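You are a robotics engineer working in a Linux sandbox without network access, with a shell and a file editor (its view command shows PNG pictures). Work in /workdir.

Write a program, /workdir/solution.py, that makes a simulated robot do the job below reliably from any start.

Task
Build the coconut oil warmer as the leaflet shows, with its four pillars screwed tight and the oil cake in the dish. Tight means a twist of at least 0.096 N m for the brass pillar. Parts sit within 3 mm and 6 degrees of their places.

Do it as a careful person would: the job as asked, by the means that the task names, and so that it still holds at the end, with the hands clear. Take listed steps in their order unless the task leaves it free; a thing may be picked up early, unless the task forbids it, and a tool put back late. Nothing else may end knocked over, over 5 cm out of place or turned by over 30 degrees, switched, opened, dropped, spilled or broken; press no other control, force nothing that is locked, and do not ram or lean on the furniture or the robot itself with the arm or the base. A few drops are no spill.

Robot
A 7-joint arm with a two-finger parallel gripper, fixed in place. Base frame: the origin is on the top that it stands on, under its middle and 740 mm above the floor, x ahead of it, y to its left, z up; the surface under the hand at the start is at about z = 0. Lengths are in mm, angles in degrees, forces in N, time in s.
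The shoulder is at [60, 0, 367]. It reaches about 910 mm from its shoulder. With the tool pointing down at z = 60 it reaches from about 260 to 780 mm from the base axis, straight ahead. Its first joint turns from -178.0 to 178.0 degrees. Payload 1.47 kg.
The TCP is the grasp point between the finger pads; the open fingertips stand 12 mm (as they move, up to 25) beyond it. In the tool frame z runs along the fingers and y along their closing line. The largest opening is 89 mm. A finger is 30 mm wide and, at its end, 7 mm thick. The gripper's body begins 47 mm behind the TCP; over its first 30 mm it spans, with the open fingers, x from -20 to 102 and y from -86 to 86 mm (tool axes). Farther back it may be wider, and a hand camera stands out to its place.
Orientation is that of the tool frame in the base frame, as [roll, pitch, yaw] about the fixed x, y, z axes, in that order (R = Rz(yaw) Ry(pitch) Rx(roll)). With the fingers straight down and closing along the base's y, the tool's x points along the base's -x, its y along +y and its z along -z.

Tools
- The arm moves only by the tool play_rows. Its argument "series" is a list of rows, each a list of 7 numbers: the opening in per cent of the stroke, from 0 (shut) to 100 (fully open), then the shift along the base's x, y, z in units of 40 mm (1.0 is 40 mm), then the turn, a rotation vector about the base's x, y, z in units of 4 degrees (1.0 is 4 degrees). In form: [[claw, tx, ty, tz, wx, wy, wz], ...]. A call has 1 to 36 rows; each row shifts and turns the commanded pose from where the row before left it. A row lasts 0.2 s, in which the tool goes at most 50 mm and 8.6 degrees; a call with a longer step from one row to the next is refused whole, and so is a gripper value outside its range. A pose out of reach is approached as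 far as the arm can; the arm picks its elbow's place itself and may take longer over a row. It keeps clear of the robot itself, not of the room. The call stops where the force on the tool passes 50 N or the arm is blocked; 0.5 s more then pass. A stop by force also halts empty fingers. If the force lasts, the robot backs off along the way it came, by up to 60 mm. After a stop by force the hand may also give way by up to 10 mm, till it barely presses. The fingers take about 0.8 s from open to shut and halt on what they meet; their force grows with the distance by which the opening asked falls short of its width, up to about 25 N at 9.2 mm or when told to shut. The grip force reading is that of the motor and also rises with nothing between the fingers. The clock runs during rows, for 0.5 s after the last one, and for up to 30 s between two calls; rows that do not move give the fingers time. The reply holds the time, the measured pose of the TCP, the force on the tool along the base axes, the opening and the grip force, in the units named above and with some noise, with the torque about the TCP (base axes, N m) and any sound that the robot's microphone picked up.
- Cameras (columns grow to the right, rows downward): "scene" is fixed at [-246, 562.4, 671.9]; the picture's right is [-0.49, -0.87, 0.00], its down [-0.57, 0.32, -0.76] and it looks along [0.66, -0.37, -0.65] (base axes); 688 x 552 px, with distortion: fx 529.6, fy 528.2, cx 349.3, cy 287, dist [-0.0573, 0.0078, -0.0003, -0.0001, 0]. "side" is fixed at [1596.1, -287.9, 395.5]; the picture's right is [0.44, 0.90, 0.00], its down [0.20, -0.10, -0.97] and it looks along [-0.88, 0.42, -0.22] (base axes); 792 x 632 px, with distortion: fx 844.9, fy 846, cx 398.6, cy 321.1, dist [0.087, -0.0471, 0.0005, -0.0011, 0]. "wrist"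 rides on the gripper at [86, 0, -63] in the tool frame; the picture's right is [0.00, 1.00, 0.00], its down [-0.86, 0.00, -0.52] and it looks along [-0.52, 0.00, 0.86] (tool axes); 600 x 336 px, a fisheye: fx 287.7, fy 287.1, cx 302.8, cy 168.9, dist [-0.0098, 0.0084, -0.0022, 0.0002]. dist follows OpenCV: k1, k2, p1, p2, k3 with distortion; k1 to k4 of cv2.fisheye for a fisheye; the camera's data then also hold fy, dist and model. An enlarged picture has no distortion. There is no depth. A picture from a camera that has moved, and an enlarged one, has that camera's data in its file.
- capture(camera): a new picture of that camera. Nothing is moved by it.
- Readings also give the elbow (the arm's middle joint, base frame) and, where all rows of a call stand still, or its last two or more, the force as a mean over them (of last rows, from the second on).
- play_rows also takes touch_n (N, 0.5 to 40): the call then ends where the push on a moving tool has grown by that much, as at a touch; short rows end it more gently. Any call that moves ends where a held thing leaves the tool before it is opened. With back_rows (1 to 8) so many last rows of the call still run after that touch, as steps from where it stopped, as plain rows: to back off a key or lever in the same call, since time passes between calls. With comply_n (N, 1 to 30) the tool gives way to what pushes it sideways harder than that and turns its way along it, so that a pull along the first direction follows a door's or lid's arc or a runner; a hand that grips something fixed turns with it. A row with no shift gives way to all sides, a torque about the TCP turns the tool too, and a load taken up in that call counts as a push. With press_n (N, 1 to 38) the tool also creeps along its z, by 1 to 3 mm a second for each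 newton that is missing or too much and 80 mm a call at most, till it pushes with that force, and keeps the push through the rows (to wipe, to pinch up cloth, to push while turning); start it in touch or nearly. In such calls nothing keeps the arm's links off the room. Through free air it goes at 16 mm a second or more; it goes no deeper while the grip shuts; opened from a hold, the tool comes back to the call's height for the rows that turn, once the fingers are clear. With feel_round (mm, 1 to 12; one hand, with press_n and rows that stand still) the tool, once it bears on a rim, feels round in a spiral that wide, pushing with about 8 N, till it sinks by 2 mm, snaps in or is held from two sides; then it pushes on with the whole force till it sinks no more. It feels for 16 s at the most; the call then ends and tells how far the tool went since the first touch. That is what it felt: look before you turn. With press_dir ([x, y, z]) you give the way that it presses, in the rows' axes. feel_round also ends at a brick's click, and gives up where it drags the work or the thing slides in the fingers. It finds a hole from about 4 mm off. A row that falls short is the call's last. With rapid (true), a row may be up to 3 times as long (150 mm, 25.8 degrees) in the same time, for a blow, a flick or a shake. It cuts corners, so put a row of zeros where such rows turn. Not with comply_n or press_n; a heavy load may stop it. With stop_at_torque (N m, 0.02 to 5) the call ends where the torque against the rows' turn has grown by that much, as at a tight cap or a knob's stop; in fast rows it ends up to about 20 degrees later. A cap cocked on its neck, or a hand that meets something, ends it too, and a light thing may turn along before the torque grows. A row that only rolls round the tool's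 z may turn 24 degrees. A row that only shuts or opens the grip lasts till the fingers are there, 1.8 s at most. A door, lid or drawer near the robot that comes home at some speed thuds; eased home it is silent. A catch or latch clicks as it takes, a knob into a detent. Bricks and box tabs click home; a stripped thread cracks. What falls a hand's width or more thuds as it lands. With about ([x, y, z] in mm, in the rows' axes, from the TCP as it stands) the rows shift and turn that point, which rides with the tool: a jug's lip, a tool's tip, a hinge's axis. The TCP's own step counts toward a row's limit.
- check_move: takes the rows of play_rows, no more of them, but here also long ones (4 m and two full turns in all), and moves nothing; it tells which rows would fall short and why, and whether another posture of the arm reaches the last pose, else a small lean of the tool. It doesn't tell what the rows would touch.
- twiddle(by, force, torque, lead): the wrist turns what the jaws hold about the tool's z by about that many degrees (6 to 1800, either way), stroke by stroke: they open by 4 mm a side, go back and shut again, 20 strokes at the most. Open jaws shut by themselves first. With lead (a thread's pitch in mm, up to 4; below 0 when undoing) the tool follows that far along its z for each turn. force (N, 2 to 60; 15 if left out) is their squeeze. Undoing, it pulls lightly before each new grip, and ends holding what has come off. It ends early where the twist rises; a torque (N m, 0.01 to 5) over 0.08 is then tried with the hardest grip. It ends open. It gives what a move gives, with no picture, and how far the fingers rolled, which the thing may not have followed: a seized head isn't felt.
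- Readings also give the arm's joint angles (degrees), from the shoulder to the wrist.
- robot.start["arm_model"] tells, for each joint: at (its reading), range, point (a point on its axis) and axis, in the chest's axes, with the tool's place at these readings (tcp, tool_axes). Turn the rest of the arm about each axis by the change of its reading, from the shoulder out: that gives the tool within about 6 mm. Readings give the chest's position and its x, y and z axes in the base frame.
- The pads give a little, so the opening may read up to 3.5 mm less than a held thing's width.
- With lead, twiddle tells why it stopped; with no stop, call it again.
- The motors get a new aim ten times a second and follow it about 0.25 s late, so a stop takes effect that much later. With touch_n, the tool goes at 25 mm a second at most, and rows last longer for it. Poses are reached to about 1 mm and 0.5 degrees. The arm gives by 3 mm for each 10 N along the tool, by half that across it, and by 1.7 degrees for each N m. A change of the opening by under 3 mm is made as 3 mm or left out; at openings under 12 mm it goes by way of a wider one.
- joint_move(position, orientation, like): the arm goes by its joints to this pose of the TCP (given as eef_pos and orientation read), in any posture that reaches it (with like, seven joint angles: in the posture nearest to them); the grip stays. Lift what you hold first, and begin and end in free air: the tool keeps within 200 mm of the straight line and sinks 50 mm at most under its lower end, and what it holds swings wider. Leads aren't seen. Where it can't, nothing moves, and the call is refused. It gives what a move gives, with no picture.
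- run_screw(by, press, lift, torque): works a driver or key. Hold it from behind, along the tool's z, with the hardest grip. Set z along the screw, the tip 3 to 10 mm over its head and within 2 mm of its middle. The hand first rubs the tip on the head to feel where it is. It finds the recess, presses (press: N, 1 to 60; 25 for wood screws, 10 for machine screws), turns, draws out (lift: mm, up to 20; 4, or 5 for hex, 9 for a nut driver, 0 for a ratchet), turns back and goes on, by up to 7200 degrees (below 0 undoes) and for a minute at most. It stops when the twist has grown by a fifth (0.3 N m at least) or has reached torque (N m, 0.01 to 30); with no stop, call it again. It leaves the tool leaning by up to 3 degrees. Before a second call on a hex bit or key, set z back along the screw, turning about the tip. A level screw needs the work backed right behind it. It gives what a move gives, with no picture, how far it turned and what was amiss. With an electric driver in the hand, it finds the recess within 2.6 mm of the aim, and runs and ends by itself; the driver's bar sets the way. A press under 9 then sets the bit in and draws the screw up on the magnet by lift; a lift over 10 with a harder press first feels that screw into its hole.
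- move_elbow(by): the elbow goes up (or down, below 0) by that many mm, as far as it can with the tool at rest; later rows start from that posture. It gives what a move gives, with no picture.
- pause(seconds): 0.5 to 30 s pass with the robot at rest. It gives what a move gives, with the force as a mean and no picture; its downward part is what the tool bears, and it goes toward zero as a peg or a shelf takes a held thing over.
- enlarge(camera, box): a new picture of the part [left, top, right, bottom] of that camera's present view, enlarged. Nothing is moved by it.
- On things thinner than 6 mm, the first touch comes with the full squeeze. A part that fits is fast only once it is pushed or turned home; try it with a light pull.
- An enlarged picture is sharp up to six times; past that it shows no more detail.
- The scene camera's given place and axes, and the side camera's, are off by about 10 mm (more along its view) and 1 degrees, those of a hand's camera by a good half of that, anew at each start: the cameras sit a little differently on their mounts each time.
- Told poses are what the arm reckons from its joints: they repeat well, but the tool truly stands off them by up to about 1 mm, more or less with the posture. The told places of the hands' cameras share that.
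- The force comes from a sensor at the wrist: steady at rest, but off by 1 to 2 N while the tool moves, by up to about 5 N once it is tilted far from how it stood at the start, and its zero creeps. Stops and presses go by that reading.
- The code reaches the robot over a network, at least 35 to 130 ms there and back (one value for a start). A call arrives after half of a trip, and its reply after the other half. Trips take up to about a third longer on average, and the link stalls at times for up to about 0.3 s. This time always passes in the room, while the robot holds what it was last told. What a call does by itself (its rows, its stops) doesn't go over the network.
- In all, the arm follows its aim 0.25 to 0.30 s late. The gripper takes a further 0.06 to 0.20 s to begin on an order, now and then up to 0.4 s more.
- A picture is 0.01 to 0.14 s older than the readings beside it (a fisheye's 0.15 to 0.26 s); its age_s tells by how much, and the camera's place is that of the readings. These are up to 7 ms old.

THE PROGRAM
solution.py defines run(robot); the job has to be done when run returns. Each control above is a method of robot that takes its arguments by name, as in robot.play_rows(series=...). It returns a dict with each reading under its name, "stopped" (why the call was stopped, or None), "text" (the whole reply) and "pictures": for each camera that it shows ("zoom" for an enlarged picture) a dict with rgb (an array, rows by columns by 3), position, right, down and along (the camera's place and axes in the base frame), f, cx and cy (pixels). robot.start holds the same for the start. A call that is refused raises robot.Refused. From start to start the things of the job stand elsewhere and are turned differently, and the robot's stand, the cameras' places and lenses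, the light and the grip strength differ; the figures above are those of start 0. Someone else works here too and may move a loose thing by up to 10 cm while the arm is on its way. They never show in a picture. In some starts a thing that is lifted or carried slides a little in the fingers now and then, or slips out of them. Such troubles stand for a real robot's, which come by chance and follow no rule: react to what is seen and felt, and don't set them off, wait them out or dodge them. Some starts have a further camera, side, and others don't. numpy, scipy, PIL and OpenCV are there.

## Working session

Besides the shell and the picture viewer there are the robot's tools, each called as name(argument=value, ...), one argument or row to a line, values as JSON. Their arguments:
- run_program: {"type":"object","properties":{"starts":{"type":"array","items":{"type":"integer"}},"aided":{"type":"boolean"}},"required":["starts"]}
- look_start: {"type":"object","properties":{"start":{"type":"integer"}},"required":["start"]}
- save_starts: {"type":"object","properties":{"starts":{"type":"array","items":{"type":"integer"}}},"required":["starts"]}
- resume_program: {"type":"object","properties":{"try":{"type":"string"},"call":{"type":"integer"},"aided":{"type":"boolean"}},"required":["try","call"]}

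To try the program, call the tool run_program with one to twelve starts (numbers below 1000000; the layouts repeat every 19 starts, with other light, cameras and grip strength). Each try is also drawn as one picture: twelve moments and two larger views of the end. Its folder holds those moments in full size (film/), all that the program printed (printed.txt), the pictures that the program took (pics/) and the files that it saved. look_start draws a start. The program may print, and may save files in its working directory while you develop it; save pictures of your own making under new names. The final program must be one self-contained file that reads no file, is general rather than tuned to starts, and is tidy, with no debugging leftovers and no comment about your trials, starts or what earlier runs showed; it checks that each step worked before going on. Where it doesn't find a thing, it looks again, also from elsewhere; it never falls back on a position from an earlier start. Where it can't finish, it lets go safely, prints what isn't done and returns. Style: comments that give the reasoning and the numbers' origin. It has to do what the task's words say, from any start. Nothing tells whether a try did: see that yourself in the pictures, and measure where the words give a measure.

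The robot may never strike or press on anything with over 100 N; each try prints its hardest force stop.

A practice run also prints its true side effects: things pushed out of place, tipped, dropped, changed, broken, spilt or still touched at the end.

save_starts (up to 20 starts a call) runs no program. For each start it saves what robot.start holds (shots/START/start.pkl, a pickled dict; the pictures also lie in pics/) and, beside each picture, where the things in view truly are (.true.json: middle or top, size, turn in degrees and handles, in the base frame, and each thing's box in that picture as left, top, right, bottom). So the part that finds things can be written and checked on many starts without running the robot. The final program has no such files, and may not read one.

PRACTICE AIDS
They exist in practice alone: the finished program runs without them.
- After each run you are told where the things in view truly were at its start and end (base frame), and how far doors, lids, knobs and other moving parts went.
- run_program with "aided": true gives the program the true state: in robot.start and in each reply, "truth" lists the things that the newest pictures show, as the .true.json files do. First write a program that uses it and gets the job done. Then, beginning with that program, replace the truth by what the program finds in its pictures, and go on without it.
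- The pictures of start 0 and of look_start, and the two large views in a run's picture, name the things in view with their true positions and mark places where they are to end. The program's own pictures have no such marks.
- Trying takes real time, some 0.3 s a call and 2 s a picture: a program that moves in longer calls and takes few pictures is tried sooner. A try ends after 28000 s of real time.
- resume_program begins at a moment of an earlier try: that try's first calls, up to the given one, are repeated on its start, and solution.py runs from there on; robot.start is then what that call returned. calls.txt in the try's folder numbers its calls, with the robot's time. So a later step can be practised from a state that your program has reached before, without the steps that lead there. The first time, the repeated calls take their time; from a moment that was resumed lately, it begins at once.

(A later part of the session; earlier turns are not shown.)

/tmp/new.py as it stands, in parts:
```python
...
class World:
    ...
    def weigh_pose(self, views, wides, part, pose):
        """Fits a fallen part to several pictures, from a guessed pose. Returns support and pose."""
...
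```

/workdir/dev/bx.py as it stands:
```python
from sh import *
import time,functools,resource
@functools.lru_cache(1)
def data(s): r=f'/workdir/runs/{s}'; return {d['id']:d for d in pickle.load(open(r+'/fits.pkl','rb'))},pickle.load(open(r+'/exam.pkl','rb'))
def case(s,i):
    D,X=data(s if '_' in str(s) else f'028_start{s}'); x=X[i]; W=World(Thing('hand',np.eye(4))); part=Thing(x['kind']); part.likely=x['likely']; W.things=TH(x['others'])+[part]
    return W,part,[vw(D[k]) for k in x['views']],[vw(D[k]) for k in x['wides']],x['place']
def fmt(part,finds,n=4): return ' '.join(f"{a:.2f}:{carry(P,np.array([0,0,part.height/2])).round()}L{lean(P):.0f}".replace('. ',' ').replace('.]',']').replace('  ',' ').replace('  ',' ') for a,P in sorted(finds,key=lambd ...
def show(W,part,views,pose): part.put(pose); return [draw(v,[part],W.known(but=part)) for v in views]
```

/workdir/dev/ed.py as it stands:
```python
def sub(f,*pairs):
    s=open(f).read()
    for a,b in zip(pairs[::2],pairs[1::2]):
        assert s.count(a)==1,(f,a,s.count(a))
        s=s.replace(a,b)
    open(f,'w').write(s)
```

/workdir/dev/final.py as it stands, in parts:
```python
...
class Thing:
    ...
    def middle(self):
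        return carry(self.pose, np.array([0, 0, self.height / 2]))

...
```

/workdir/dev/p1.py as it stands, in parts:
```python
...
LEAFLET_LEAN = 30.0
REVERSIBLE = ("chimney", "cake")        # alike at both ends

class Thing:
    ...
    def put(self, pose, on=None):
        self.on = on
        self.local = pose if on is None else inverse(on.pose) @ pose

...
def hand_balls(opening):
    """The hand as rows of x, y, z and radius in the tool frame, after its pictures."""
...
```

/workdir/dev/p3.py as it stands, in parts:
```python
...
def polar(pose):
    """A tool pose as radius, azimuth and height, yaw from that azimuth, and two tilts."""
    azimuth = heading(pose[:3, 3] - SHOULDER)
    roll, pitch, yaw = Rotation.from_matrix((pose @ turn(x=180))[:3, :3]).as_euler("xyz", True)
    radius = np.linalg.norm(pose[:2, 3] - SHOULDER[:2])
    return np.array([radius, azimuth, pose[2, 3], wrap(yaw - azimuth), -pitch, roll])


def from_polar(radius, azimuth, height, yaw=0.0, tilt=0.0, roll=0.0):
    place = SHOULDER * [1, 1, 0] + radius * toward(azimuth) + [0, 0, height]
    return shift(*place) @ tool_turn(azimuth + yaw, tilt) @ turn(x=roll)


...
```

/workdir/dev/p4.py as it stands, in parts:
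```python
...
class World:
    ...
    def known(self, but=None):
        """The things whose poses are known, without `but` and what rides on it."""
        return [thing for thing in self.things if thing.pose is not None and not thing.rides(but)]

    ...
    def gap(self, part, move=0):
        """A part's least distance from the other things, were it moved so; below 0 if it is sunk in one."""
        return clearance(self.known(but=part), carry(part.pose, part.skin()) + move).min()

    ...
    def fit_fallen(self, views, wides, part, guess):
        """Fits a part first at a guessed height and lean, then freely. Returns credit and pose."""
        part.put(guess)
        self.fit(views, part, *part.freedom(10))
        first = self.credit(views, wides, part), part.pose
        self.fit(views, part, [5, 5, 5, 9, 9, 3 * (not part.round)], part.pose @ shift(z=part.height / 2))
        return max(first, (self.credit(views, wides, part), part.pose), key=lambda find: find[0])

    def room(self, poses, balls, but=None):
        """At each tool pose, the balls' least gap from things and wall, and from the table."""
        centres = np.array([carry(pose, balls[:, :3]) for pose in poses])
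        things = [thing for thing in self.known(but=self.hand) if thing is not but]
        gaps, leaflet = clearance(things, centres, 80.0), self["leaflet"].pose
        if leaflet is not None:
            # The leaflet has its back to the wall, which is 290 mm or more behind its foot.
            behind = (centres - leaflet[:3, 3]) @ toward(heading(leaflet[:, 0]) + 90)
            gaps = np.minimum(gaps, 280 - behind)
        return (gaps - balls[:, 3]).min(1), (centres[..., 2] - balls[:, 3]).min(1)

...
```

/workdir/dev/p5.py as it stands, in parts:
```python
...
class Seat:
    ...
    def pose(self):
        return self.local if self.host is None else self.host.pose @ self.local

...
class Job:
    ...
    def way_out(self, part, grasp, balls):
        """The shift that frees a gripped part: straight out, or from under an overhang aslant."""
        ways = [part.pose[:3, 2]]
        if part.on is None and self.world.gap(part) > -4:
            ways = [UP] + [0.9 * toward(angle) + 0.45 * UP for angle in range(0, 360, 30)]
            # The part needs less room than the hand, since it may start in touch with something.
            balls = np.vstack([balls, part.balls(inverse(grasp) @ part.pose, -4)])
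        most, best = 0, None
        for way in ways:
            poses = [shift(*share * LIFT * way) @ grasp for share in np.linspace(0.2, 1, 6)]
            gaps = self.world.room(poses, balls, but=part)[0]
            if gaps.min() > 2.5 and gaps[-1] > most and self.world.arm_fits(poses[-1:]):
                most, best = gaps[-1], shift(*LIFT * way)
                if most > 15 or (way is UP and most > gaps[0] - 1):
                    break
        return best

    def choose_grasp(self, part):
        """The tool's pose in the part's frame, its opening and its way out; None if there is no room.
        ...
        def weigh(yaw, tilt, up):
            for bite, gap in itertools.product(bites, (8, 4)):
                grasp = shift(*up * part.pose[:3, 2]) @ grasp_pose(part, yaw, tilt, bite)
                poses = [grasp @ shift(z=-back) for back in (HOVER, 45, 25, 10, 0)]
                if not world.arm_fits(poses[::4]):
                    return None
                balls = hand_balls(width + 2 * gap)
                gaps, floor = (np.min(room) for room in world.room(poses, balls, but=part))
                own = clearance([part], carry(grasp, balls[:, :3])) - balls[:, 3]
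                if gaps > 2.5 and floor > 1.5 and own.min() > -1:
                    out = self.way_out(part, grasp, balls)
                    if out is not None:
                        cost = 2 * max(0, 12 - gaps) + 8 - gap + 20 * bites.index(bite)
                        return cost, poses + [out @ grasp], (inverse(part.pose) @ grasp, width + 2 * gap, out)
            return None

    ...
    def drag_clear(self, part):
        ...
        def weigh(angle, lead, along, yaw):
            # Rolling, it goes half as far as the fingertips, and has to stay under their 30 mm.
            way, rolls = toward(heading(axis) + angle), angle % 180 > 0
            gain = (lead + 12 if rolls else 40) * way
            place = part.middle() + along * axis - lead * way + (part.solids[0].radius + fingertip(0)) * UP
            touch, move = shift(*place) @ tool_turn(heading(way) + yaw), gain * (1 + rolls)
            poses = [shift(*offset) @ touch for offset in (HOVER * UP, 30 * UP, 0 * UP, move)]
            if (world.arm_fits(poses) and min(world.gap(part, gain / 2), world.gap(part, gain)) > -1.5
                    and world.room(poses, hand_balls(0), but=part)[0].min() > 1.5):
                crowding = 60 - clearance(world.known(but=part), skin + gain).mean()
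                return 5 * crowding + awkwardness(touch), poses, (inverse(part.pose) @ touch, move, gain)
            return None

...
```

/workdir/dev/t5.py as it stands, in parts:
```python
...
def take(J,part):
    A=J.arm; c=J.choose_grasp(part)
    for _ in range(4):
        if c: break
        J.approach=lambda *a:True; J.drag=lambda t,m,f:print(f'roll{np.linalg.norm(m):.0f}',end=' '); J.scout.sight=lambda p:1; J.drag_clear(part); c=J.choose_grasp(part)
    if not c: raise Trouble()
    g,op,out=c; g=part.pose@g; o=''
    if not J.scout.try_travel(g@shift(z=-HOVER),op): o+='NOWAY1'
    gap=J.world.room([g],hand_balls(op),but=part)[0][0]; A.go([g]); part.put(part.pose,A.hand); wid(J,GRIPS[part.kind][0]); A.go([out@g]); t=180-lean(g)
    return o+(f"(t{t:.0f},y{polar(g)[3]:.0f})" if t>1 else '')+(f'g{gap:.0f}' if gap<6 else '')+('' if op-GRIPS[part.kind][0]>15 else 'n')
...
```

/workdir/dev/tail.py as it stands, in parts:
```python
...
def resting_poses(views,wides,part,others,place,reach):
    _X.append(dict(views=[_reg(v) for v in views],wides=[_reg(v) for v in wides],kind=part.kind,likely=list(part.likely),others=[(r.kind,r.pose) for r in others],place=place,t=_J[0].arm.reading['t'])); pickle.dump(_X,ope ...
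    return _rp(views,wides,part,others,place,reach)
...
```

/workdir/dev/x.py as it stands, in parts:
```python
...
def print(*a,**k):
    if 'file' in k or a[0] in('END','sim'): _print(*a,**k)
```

```bash
cd /workdir/dev; awk '/DROP plate/{p=1} p' ../runs/028_start9/log.txt | grep -E "check_move" | tail -3 | cut -c1-300; cat > e11.py <<'EOF'
from ed import sub
sub('p1.py','REVERSIBLE = ("chimney", "cake") ','REVERSIBLE = ("chimney", "plate", "cake") ')
sub('p4.py','''    def room(self, poses, balls, but=None):''','''    def room(self, poses, balls, but=()):''','if thing is not but]','if thing not in but]')
sub('p5.py','gaps = self.world.room(poses, balls, but=part)[0]','gaps = self.world.room(poses, balls, but=[part, self.world["rest"]])[0]',
'''                gaps, floor = (np.min(room) for room in world.room(poses, balls, but=part))
''','''                gaps, floor = (np.min(room) for room in world.room(poses, balls, but=[part, world["rest"]]))
''',
'''                        cost = 2 * max(0, 12 - gaps) + 8 - gap + 20 * bites.index(bite)
''','''                        # Half of the rest's strips aren't there, so at a pinch they are risked.
                        gaps = world.room(poses, balls, but=[part])[0].min()
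                        cost = 2 * max(0, 12 - gaps) + 300 * (gaps < 2.5) + 8 - gap + 20 * bites.index(bite)
''','hand_balls(0), but=part)','hand_balls(0), but=[part])')
sub('t5.py','but=part)[0][0]','but=[part])[0][0]')
EOF
python3 e11.py; sh mk.sh; cat > t27.py <<'EOF'
from bx import *
class A: aim=from_polar(450,40,400); opening=88.; reaches=lambda s,p:True
for s,i in [(13,84),(9,89),(9,88),(9,87)]:
    W,part,views,wides,place=case(s,i)
    f=[W.fit_fallen(views,wides,part,p) for p in resting_poses(views,wides,part,W.known(),place,44)]; print(fmt(part,f)); part.put(max(f,key=lambda x:x[0])[1])
    J=Job.__new__(Job); J.world=W; J.arm=A(); J.balks=[]; t=time.time(); c=J.choose_grasp(part); print('gap',W.gap(part),c and polar(part.pose@c[0]),time.time()-t,resource.getrusage(0).ru_maxrss//1000)
EOF
python3 t27.py
```

```text
0.87:[240 210 13]L8 0.66:[241 212 21]L8 0.60:[241 212 21]L3 0.31:[240 211 16]L15
gap -0.14805528419967118 [240.75  47.3   31.52 -73.64  -2.55  -2.32] 0.33138513565063477 357
0.81:[320 189 16]L14 0.51:[320 189 19]L14 0.34:[324 187 27]L18 0.10:[362 196 23]L0
gap -3.6489130855858036 [325.58  29.26  33.41   7.22  -1.47   0.08] 0.036431074142456055 382
0.79:[320 189 16]L14 0.60:[320 189 20]L14 0.15:[348 210 25]L18 0.08:[358 196 23]L0
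gap -2.663135344278203 [325.56  29.25  33.41   7.25  -1.49   0.08] 0.03661060333251953 388
0.80:[320 189 16]L14 0.74:[321 188 21]L14 0.15:[352 213 26]L14 0.10:[363 196 23]L0
gap -2.48942270208164 [325.55  29.3   33.53   7.19  -1.43   0.2 ] 0.04136061668395996 388
```

```bash
cd /workdir/dev; cp final.py /tmp/new.py; sed '/# ======== practice only/,$d' ../runs/028_start9/solution.py > final.py; cat > t28.py <<'EOF'
from bx import *
class A: aim=from_polar(450,40,400); opening=88.; reaches=lambda s,p:True
for s,i in [(9,89),(9,88)]:
    W,part,views,wides,place=case(s,i)
    f=[W.weigh_pose(views,wides,part,p) for p in resting_poses(views,wides,part,W.known(),place,44)]; part.put(max(f,key=lambda x:x[0])[1]);  print(fmt(part,f))
    J=Job.__new__(Job); J.world=W; J.arm=A(); J.balks=[]; t=time.time(); c=J.choose_grasp(part); print('gap',W.gap(part),part.middle(),c and polar(part.pose@c[0]),time.time()-t)
    print([(t.kind,t.pose[:3,3].round()) for t in W.known()])
EOF
python3 t28.py; cp /tmp/new.py final.py; tail -n 22 ../runs/028_start9/log.txt | cut -c1-180
```

```text
0.81:[320 189 16]L14 0.49:[320 189 19]L14 0.30:[324 187 27]L18 0.10:[362 196 23]L0
gap -3.6489130855858036 [319.73 188.68  16.22] [325.58  29.26  33.41   7.22  -1.47   0.08] 0.240478515625
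[('slate', array([425., 303.,   0.])), ('rack', array([486.,  71.,   0.])), ('cup', array([422., 275.,  20.])), ('chimney', array([422., 275.,  20.])), ('dish', array([752., 171.,   0.])), ('lid', array([342.,  28.,   0.])), ('tealight', array([421., 275.,  26.])), ('cake', array([616., 337.,   0.])), ('leaflet', array([367., -30.,   0.])), ('rest', array([211., 148.,  -0.])), ('stand', array([0., 0., 0.])), ('pillar', array([381., 326.,  20.])), ('pillar', array([463., 225.,  20.])), ('pillar', array([372., 234.,  20.])), ('brush', array([486.,  43.,   5.])), ('dipper', array([430.,  42.,   5.])), ('plate', array([320., 189.,  13.]))]
0.80:[320 189 16]L14 0.57:[320 189 20]L14 0.15:[348 210 25]L18 0.09:[358 196 23]L0
gap -2.663135344278203 [319.69 188.64  16.22] None 1.2752537727355957
[('slate', array([425., 303.,   0.])), ('rack', array([486.,  71.,   0.])), ('cup', array([422., 275.,  20.])), ('chimney', array([422., 275.,  20.])), ('dish', array([752., 171.,   0.])), ('lid', array([342.,  28.,   0.])), ('tealight', array([421., 275.,  26.])), ('cake', array([616., 337.,   0.])), ('leaflet', array([367., -30.,   0.])), ('rest', array([211., 148.,  -0.])), ('stand', array([0., 0., 0.])), ('pillar', array([381., 326.,  20.])), ('pillar', array([463., 225.,  20.])), ('pillar', array([372., 234.,  20.])), ('brush', array([486.,  43.,   5.])), ('dipper', array([430.,  42.,   5.])), ('plate', array([320., 189.,  13.]))]
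5270.0 #2830 examine plate X86 [320. 189.] 0.80:[320. 189.  17.]L14 0.75:[320. 189.  17.]L166 0.56:[320. 189.  20.]L14 (45s)
5270.0 #2830 spot_fallen plate FOUND [319.74 188.75  16.54] lean 14 (46s)
5270.0 #2830 choose_grasp plate NONE (1s)
5270.0 #2830 pick TROUBLE the hand has no way to the plate
5293.5 #2831 recover [442.  22. 400. -70.  -0.   0.] w88.7 g0.1 e-25 (14s)
5317.9 #2851 examine plate X87 [320. 189.] 0.75:[320. 189.  16.]L14 0.72:[319. 189.  16.]L166 0.52:[320. 189.  20.]L14 (39s)
5317.9 #2851 spot_fallen plate FOUND [319.55 188.93  16.44] lean 14 (40s)
5317.9 #2851 choose_grasp plate NONE (2s)
5317.9 #2851 pick TROUBLE the hand has no way to the plate
5338.7 #2852 recover [442.  22. 400. -70.  -0.  -0.] w88.7 g0.1 e-17 (13s)
5361.5 #2871 examine plate X88 [320. 189.] 0.80:[320. 189.  16.]L14 0.75:[320. 188.  16.]L166 0.59:[320. 189.  20.]L14 (39s)
5361.5 #2871 spot_fallen plate FOUND [319.69 188.64  16.23] lean 14 (39s)
5361.5 #2871 choose_grasp plate NONE (1s)
5361.5 #2871 pick TROUBLE the hand has no way to the plate
5380.6 #2872 recover [443.  22. 400. -70.  -0.   0.] w88.7 g0.1 e-26 (13s)
5404.4 #2892 examine plate X89 [320. 189.] 0.80:[320. 189.  16.]L14 0.74:[320. 189.  17.]L166 0.57:[321. 189.  20.]L14 (45s)
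5404.4 #2892 spot_fallen plate FOUND [319.73 188.69  16.22] lean 14 (45s)
5404.4 #2892 choose_grasp plate NONE (2s)
5404.4 #2892 pick TROUBLE the hand has no way to the plate
5404.4 FAIL plate the hand has no way to the plate
5423.6 #2894 recover [442.  22. 399. -70.   0.   0.] w88.7 g0.0 e-20 (2s)
5423.6 #2894 let_go [442.  22. 399. -70.   0.   0.] w88.7 g0.0 e-20 (2s)
```

```bash
cd /workdir/dev && ls && cat mk.sh && wc -l p1.py p2.py p3.py p4.py p5.py tail.py && sh mk.sh && (time python3 t5.py 2>&1 | tail -30)
```

```text
a.txt
b.txt
b1.py
b2.py
b3.py
bak026
base0.pkl
base1.pkl
base2.pkl
bx.py
c1.py
drop.py
drop2.py
e.py
e1.py
e10.py
e11.py
e2.py
e3.py
e4.py
e5.py
e6.py
e7.py
e8.py
e9.py
ed.py
final.py
fl.py
g1.py
g10.py
g11.py
g12.py
g2.py
g3.py
g4.py
g5.py
g6.py
g7.py
g8.py
g9.py
geo.py
ik.py
lib0.py
m1.py
mc.py
mc0.txt
mc1.txt
mc2.py
mc3.py
mc3_0.pkl
mc3_1.pkl
mc_l0.pkl
mc_l1.pkl
mc_lb0.pkl
mc_lb1.pkl
mc_m0.pkl
mc_m1.pkl
mc_mb0.pkl
mc_mb1.pkl
mk.sh
mkres.py
mont.py
p1.py
p2.py
p3.py
p4.py
p4_025.py
p4_old.py
p5.py
p5_022.py
p5_025.py
res.py
s1.py
s2.py
s3.py
sh.py
sh2.py
t1.py
t10.py
t11.py
t12.py
t13.py
t14.py
t15.py
t16.py
t17.py
t18.py
t19.py
t2.py
t20.py
t21.py
t22.py
t23.py
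t24.py
t25.py
t26.py
t27.py
t28.py
t3.py
t4.py
t5.py
t6.py
t7.py
t8.py
t9.py
tail.py
tr.py
x.py
x1.py
x2.py
x3.py
cd /workdir/dev; cat p1.py p2.py p3.py p4.py p5.py > final.py; if [ "$1" = final ]; then cp final.py ../solution.py; else cat final.py tail.py $1 > ../solution.py; fi; python3 -c "exec(open('final.py').read())"
   322 p1.py
   402 p2.py
   206 p3.py
   401 p4.py
   532 p5.py
    83 tail.py
  1946 total
0: pil pil pil pil cup teaf2 chi(t40,y-0) pla dis(t10,y-0) cakf19 lid(t20,y0) dip bru 98 11s
2: pil(t5,y0) pil pil pil cup teaf2 chi pla(t20,y-6) dis(t30,y0) cakf19 lid dip bru 91 10s
3: pil pil pil pil cup teaf2 chi pla(t15,y-24) dis cak(t25,y0)f20 lid(t25,y-0) dip bru 96 11s
4: pil(t15,y0)g3n pil(t10,y-160) pil pil(t5,y-30) cup teaf2 chi(t10,y0) pla dis cakf19 lid dip bru 105 11s
5: pil(t5,y20) pil pil pil cup tea(t30,y0)f4 chi pla(t25,y5) dis(t25,y0) cakf19 lid dip bru 98 11s
6: pil(t5,y20) pil pil pil cup tea(t15,y0)f4 chi(t35,y0) pla dis(t25,y0) cak(t15,y-0)f20 lid(t20,y0) dip bru 105 11s
7: pil(t15,y-10) pil pil pil(t15,y10)g4 cup teaf2 chi(t10,y0) pla dis(t25,y0) cak(t5,y0)f20 lid dip bru 92 12s
8: pil(t10,y20) pil pil pil(t10,y-0) cup tea(t15,y0)f4 chi pla(t10,y29) dis cakf19 lid dip bru 92 12s
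9: pil pil pil pil cup teaf2 chi pla(t10,y22) dis cakf19 lid dip bru 90 11s
10: pil(t15,y-20) pil pil pil(t10,y0) cup teaf2 chi(t5,y0) pla dis cakf19 lid dip bru 100 11s
11: pil(t15,y-20) pil pil pil(t10,y0) cup teaf2 chi pla(t5,y151) dis cakf19 lid dip bru 98 11s
12: pil(t20,y-20) pil(t5,y40) pil pil(t20,y0) cup teaf2 chi pla dis(t30,y-0) cakf19 lid dip bru(t5,y0) 97 11s
13: pil(t5,y-0) pil pil pil cup teaf2 chi pla dis cak(t15,y0)f20 lid dip bru 95 11s
14: pil(t5,y0) pil pil pil cup teaf2 chi pla dis cakf19 lid dip bru 90 10s
15: pil(t15,y10) pil(t5,y40) pil pil(t15,y0) cup teaf2 chi pla dis(t10,y0) cakf19 lid dip bru 93 11s
16: pil(t5,y10) pil pil pil(t5,y0) cup teaf2 chi pla dis(t5,y0) cakf19 lid(t25,y0) dip bru 92 12s
17: pil pil pil pil cup teaf2 chi pla(t25,y-33) dis cak(t20,y0)f20 lid dip bru 87 9s
18: pil(t10,y20) pil pil pil(t10,y0) cup teaf2 chi pla dis(t40,y-0) cakf19 lid dip bru 96 12s
real	3m17.844s
user	3m17.489s
sys	0m0.085s
```

```bash
cd /workdir/dev && cat p1.py
```

```text
"""Builds the coconut oil warmer, guided by the wrist camera and the wrist's force sensor.

Every part is described by a few upright solids. The same solids give the edges that are
fitted to enlarged pictures, tell what hides what, and keep the hand clear of things.
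The parts fit with about 1 mm of play, so the camera's mount is first measured on the
slate, and each part is looked at before it is gripped, in the fingers and once let go.

Lengths are in mm and angles in degrees. A pose is a 4 x 4 matrix in the base frame.
"""
import contextlib
import heapq
import itertools

import cv2
import numpy as np
from scipy.optimize import least_squares
from scipy.sparse.csgraph import dijkstra
from scipy.spatial.transform import Rotation


class Trouble(Exception):
    """A step went wrong in a way that a new attempt may mend."""


# ------------------------------------------------------------------------------ poses

UP = np.array([0.0, 0.0, 1.0])
inverse = np.linalg.inv


def shift(x=0.0, y=0.0, z=0.0):
    pose = np.eye(4)
    pose[:3, 3] = x, y, z
    return pose


def turn(x=0.0, y=0.0, z=0.0):
    """The pose that turns by this rotation vector."""
    pose = np.eye(4)
    pose[:3, :3] = cv2.Rodrigues(np.radians([float(x), float(y), float(z)]))[0]
    return pose


def nudge(change):
    """Three shifts and a rotation vector as a pose."""
    return shift(*change[:3]) @ turn(*change[3:])


def turn_between(start, end):
    return Rotation.from_matrix(end[:3, :3] @ start[:3, :3].T).as_rotvec(degrees=True)


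def apart(one, other):
    return np.linalg.norm(one[:3, 3] - other[:3, 3])


def alike(one, other, distance, angle):
    return apart(one, other) < distance and np.linalg.norm(turn_between(one, other)) < angle


def carry(pose, points):
    return points @ pose[:3, :3].T + pose[:3, 3]


def heading(vector):
    return np.degrees(np.arctan2(vector[1], vector[0]))


def toward(angle):
    return np.array([np.cos(np.radians(angle)), np.sin(np.radians(angle)), 0.0])


def wrap(angle):
    return (angle + 180) % 360 - 180


def lean(pose):
    """How far a part's axis is from upright."""
    return np.degrees(np.arccos(np.clip(pose[2, 2], -1, 1)))


def level(pose):
    """Whether a part is taken to rest flat: on its foot, its side or its head."""
    return abs((lean(pose) + 45) % 90 - 45) < 0.01


def lying(pose):
    return 45 < lean(pose) < 135


def ramp(value, low, high):
    return np.clip((value - low) / (high - low), 0, 1)


# ------------------------------------------------------------------------------ parts

class Solid:
    """An upright prism between two heights, with round holes (x, y, radius) through it.

    `size` is a radius or the two half lengths of an oblong. A solid that is not `sharp`
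    only stands for a volume: no edges of it are looked for. A `rim` shows all round.
    """

    def __init__(self, size, low, high, at=(0, 0), bore=0, holes=(), sharp=True, rim=False):
        self.size, self.low, self.high, self.sharp, self.rim = size, low, high, sharp, rim
        self.at = np.array(at, float)
        self.holes = [(*at, bore)] if bore else holes
        self.radius = np.linalg.norm(size)

    def footprint(self, points):
        """Signed distance from the ground plan, holes left aside."""
        x, y = points[..., 0] - self.at[0], points[..., 1] - self.at[1]
        if np.isscalar(self.size):
            return np.hypot(x, y) - self.size
        return self._meet(np.abs(x) - self.size[0], np.abs(y) - self.size[1])

    def distance(self, points):
        side = self.footprint(points)
        for x, y, radius in self.holes:
            side = np.maximum(side, radius - np.hypot(points[..., 0] - x, points[..., 1] - y))
        height = points[..., 2]
        return self._meet(side, np.maximum(self.low - height, height - self.high))

    @staticmethod
    def _meet(a, b):
        return np.hypot(np.maximum(a, 0), np.maximum(b, 0)) + np.minimum(np.maximum(a, b), 0)

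    def _walls(self):
        """Points round the ground plan and its holes, each with its outward normal."""
        circles = [(x, y, radius, -1) for x, y, radius in self.holes]
        if np.isscalar(self.size):
            circles.append((*self.at, self.size, 1))
        else:
            for axis, side in itertools.product((0, 1), (1, -1)):
                normal, run = side * np.eye(2)[axis], np.eye(2)[1 - axis] * self.size
                steps = np.linspace(-0.94, 0.94, int(run.sum() / 2.5))[:, None]
                yield self.at + normal * self.size + steps * run, np.tile(normal, (len(steps), 1))
        for x, y, radius, side in circles:
            angles = np.linspace(0, 2 * np.pi, int(8 + 2.2 * radius), endpoint=False)
            spokes = np.column_stack([np.cos(angles), np.sin(angles)])
            yield [x, y] + radius * spokes, side * spokes

    def skin(self):
        """Points all over the outer wall, no more than 10 mm apart."""
        ring = np.vstack([points for points, _ in self._walls()])[::2]
        heights = np.linspace(self.low, self.high, int((self.high - self.low) / 10) + 2)
        return np.vstack([np.column_stack([ring, np.full(len(ring), z)]) for z in heights])

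    def contour(self, eye):
        """Points and tangents of the edges where the surface turns away from the eye.

        Edges between two faces in sight are left out, since chamfers blur them.
        """
        points, normals = (np.vstack(part) for part in zip(*self._walls()))
        facing = ((eye[:2] - points) * normals).sum(1) > 0
        tangents = np.column_stack([-normals[:, 1], normals[:, 0], np.zeros(len(points))])
        for height, cap_seen in ((self.high, eye[2] > self.high), (self.low, eye[2] < self.low)):
            keep = (facing != cap_seen) | (self.rim and cap_seen)
            yield np.column_stack([points[keep], np.full(keep.sum(), height)]), tangents[keep]
        away = np.linalg.norm(eye[:2] - self.at)
        if np.isscalar(self.size) and away > 2 * self.size and self.high - self.low > 5:
            heights = np.linspace(self.low + 1.5, self.high - 1, max(6, int(self.high - self.low) // 4))[:, None]
            spread = np.degrees(np.arccos(self.size / away))
            for side in (spread, -spread):
                foot = [*self.at, 0] + self.size * toward(heading(eye[:2] - self.at) + side)
                yield foot + heights * [0, 0, 1], np.tile([0.0, 0, 1], (len(heights), 1))


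# The parts' sizes, as measured in calibrated close-ups. A part's origin is the middle of
# its underside, except that the slate's is on the table and its x points at the sockets.
SLATE_TOP = 20.0
RING = (-28, 0)
CORNERS = [(46, 46), (46, -46), (-46, -46), (-46, 46)]
STUDS = [(RING[0] + x, y) for x, y in CORNERS]
SOCKETS = {"dipper": (80, -34), "brush": (80, 34)}      # as the leaflet's last picture shows
RACK_PLACES = [("pillar", -56, -28), ("pillar", 0, -28), ("pillar", 56, -28),
               ("pillar", -56, 28), ("brush", 0, 28), ("dipper", 56, 28)]
RACK_FLOOR = 5.0
REST_TOP = 12.0
SHAPES = {
    "slate": [Solid((105, 75), 3, 19), Solid((102, 72), 10, SLATE_TOP, sharp=False),
              Solid(24.8, SLATE_TOP, 24, RING, bore=22.8)]
    + [Solid(3, SLATE_TOP, 28.8, at) for at in STUDS]
    + [Solid(10.5, SLATE_TOP, 46, at, bore=7.5) for at in SOCKETS.values()],
    "rack": [Solid((80, 50), 0, 22)],
    # The plate lies on two strips, which may run along either of its sides.
    "rest": [Solid(size, 0, REST_TOP - 0.5, at, sharp=False) for side in (33, -33)
             for size, at in (((5, 64), (side, 0)), ((64, 5), (0, side)))],
    "pillar": [Solid(9, 0.4, 77.6), Solid(4, 78, 87.5), Solid(2.6, 87.5, 89, sharp=False)],
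    "cup": [Solid(21.7, 1, 14, bore=20, rim=True), Solid(21, 0, 6, sharp=False)],
    "tealight": [Solid(18.3, 0.3, 17), Solid(17.7, 18, 18, rim=True)],
    "chimney": [Solid(29, 0, 56, bore=25.8, rim=True)],
    "plate": [Solid((59, 59), 0.7, 7.3, holes=[(0, 0, 23.2)] + [(*at, 4.8) for at in CORNERS])],
    "dish": [Solid(28.9, 11.7, 41.7, bore=24.9), Solid(21.5, 1.2, 10), Solid(28, 10.5, 14, sharp=False)],
    "cake": [Solid(19.9, 2.2, 17.2), Solid(18, 0, 2, sharp=False)],
    "lid": [Solid(24, 0, 5, sharp=False), Solid(28.9, 6, 8.8), Solid(18, 8, 11, sharp=False),
            Solid(8, 14, 28)],
    "dipper": [Solid(6.5, 0, 87), Solid(10.4, 87.8, 112.2), Solid(6, 84, 115, sharp=False)],
    "brush": [Solid(6.9, 0, 84.5), Solid(6.2, 84.5, 100.5), Solid(7.8, 102, 118, sharp=False),
              Solid(4, 127.5, 128)],
    # The leaflet's frame lies in its leaning sheet: y runs up it, and its easel is below z = 0.
    "leaflet": [Solid((210, 153), 0, 0, (0, 153), rim=True),
                Solid((210, 153), -170, 0, (0, 153), sharp=False)],
    # The robot's own stand: the platform, the drum under it, the pole and the first link.
    "stand": [Solid((134, 174), 68, 102, (5, 43), sharp=False), Solid(130, 0, 68, sharp=False),
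              Solid(34, 100, 1500, (-100, 180), sharp=False),
              Solid(68, 100, 430, (60, 0), sharp=False)],
}
LEAFLET_LEAN = 30.0
REVERSIBLE = ("chimney", "plate", "cake")        # alike at both ends


class Thing:
    """A shape and its pose. What stands on another thing, or is held, moves with it."""

    def __init__(self, kind, pose=None, on=None):
        self.kind, self.on, self.local = kind, on, pose
        self.last_seen, self.likely = None, []      # where to look for it, should it get lost
        self.fallen = False                         # then it may lie in any attitude
        self.solids = SHAPES.get(kind, [])
        self.radius = max([np.linalg.norm(s.at) + s.radius for s in self.solids], default=0)
        self.height = max([s.high for s in self.solids], default=0)
        self.round = all(np.isscalar(solid.size) for solid in self.solids)
        # From half the lean that would topple it, a part falls back on its foot.
        self.safe_lean = heading([self.height / 2, self.radius]) / 2

    @property
    def pose(self):
        """None while it isn't known where the thing is."""
        if self.on is None or self.local is None:
            return self.local
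        return None if self.on.pose is None else self.on.pose @ self.local

    def put(self, pose, on=None):
        self.on = on
        self.local = pose if on is None else inverse(on.pose) @ pose

    def lose(self):
        self.last_seen = self.middle()
        self.fallen |= self.on is not None
        self.put(None)

    def trade(self, twin):
        """Changes roles with a thing of the same kind."""
        self.__dict__, twin.__dict__ = twin.__dict__, self.__dict__

    def rides(self, other):
        return self is other or (self.on is not None and self.on.rides(other))

    def middle(self):
        return carry(self.pose, np.array([0, 0, self.height / 2]))

    def skin(self):
        return np.vstack([solid.skin() for solid in self.solids])

    def balls(self, pose, radius):
        """Its skin at a pose as rows of x, y, z and radius, to be kept clear along with the hand."""
        skin = carry(pose, self.skin()[::2])
        return np.column_stack([skin, np.full(len(skin), radius)])

    def end_for_end(self):
        return self.pose @ shift(z=self.height) @ turn(x=180)

    def freedom(self, margin):
        """The reach and pivot for a fit that keeps its height, which one picture tells poorly."""
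        yaw = 8 if 20 < lean(self.pose) < 160 else 5 * (not self.round)
        return [margin, margin, 0, 0, 0, yaw], shift(*self.middle())


def clearance(things, points, limit=60.0):
    """Each point's distance from the nearest of the things, up to a limit."""
    nearest = np.full(points.shape[:-1], limit)
    for thing in things:
        local = carry(inverse(thing.pose), points)
        near = np.hypot(local[..., 0], local[..., 1]) < thing.radius + limit
        near &= local[..., 2] < thing.height + limit
        if thing.solids and near.any():
            distances = np.min([solid.distance(local[near]) for solid in thing.solids], 0)
            nearest[near] = np.minimum(nearest[near], distances)
    return nearest


# ------------------------------------------------------------------------------ the hand

OPEN = 88.8
CAMERA = shift(86.3, 0, -63.5) @ turn(y=-31.16) @ turn(z=90)      # as told, in the tool frame


def crank_angle(opening):
    """The fingers ride on 55 mm cranks, which stand straight at an opening of 17.9 mm."""
    return np.arcsin((opening / 2 - 8.94) / 55)


def fingertip(opening):
    """How far the fingertips stand beyond the TCP: 12 mm when open, 25 at the most."""
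    return 55 * np.cos(crank_angle(opening)) - 30


def hand_balls(opening):
    """The hand as rows of x, y, z and radius in the tool frame, after its pictures."""
    def block(radius, *spans):
        axes = [np.linspace(a, b, int(np.ceil(abs(b - a) / max(5, radius))) + 1) for a, b in spans]
        return [(*centre, radius) for centre in itertools.product(*axes)]

    def rod(radius, start, end):
        count = int(np.linalg.norm(np.subtract(end, start)) / radius) + 2
        return [(*centre, radius) for centre in np.linspace(start, end, count)]

    face, tip = opening / 2, fingertip(opening)
    bend = crank_angle(opening) + np.radians(29.5)
    knuckle = (0, 35 + 50 * np.sin(bend), -90.7 + 50 * np.cos(bend))
    half = (block(2, (-13, 13), (face + 2, face + 5), (tip - 8, tip - 2))
            + block(6.5, (-9, 9), (face + 6.5, face + 6.5), (tip - 40, tip - 15))
            + block(10, (-6, 6), (face + 11, face + 11), (tip - 46, tip - 46))
            + rod(10, (0, face + 11, tip - 46), knuckle) + rod(10, knuckle, (0, 35, -90.7))
            + block(10, (-11, 11), (8, 42), (-57, -57))
            + block(20, (-9, 9), (15, 31), (-90, -90)) + block(20, (-18, 18), (14, 28), (-130, -130))
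            + block(8, (-51, -43), (5, 13), (-120, -89)))
    half = np.array(half)
    middle = rod(12, (78, 0, -73), (38, 0, -128)) + [(*CAMERA[:3, 3], 19), (93, 0, -74, 20)]
    return np.vstack([half, half * [1, -1, 1, 1], middle, rod(45, (0, 0, -170), (0, 0, -260))])
```

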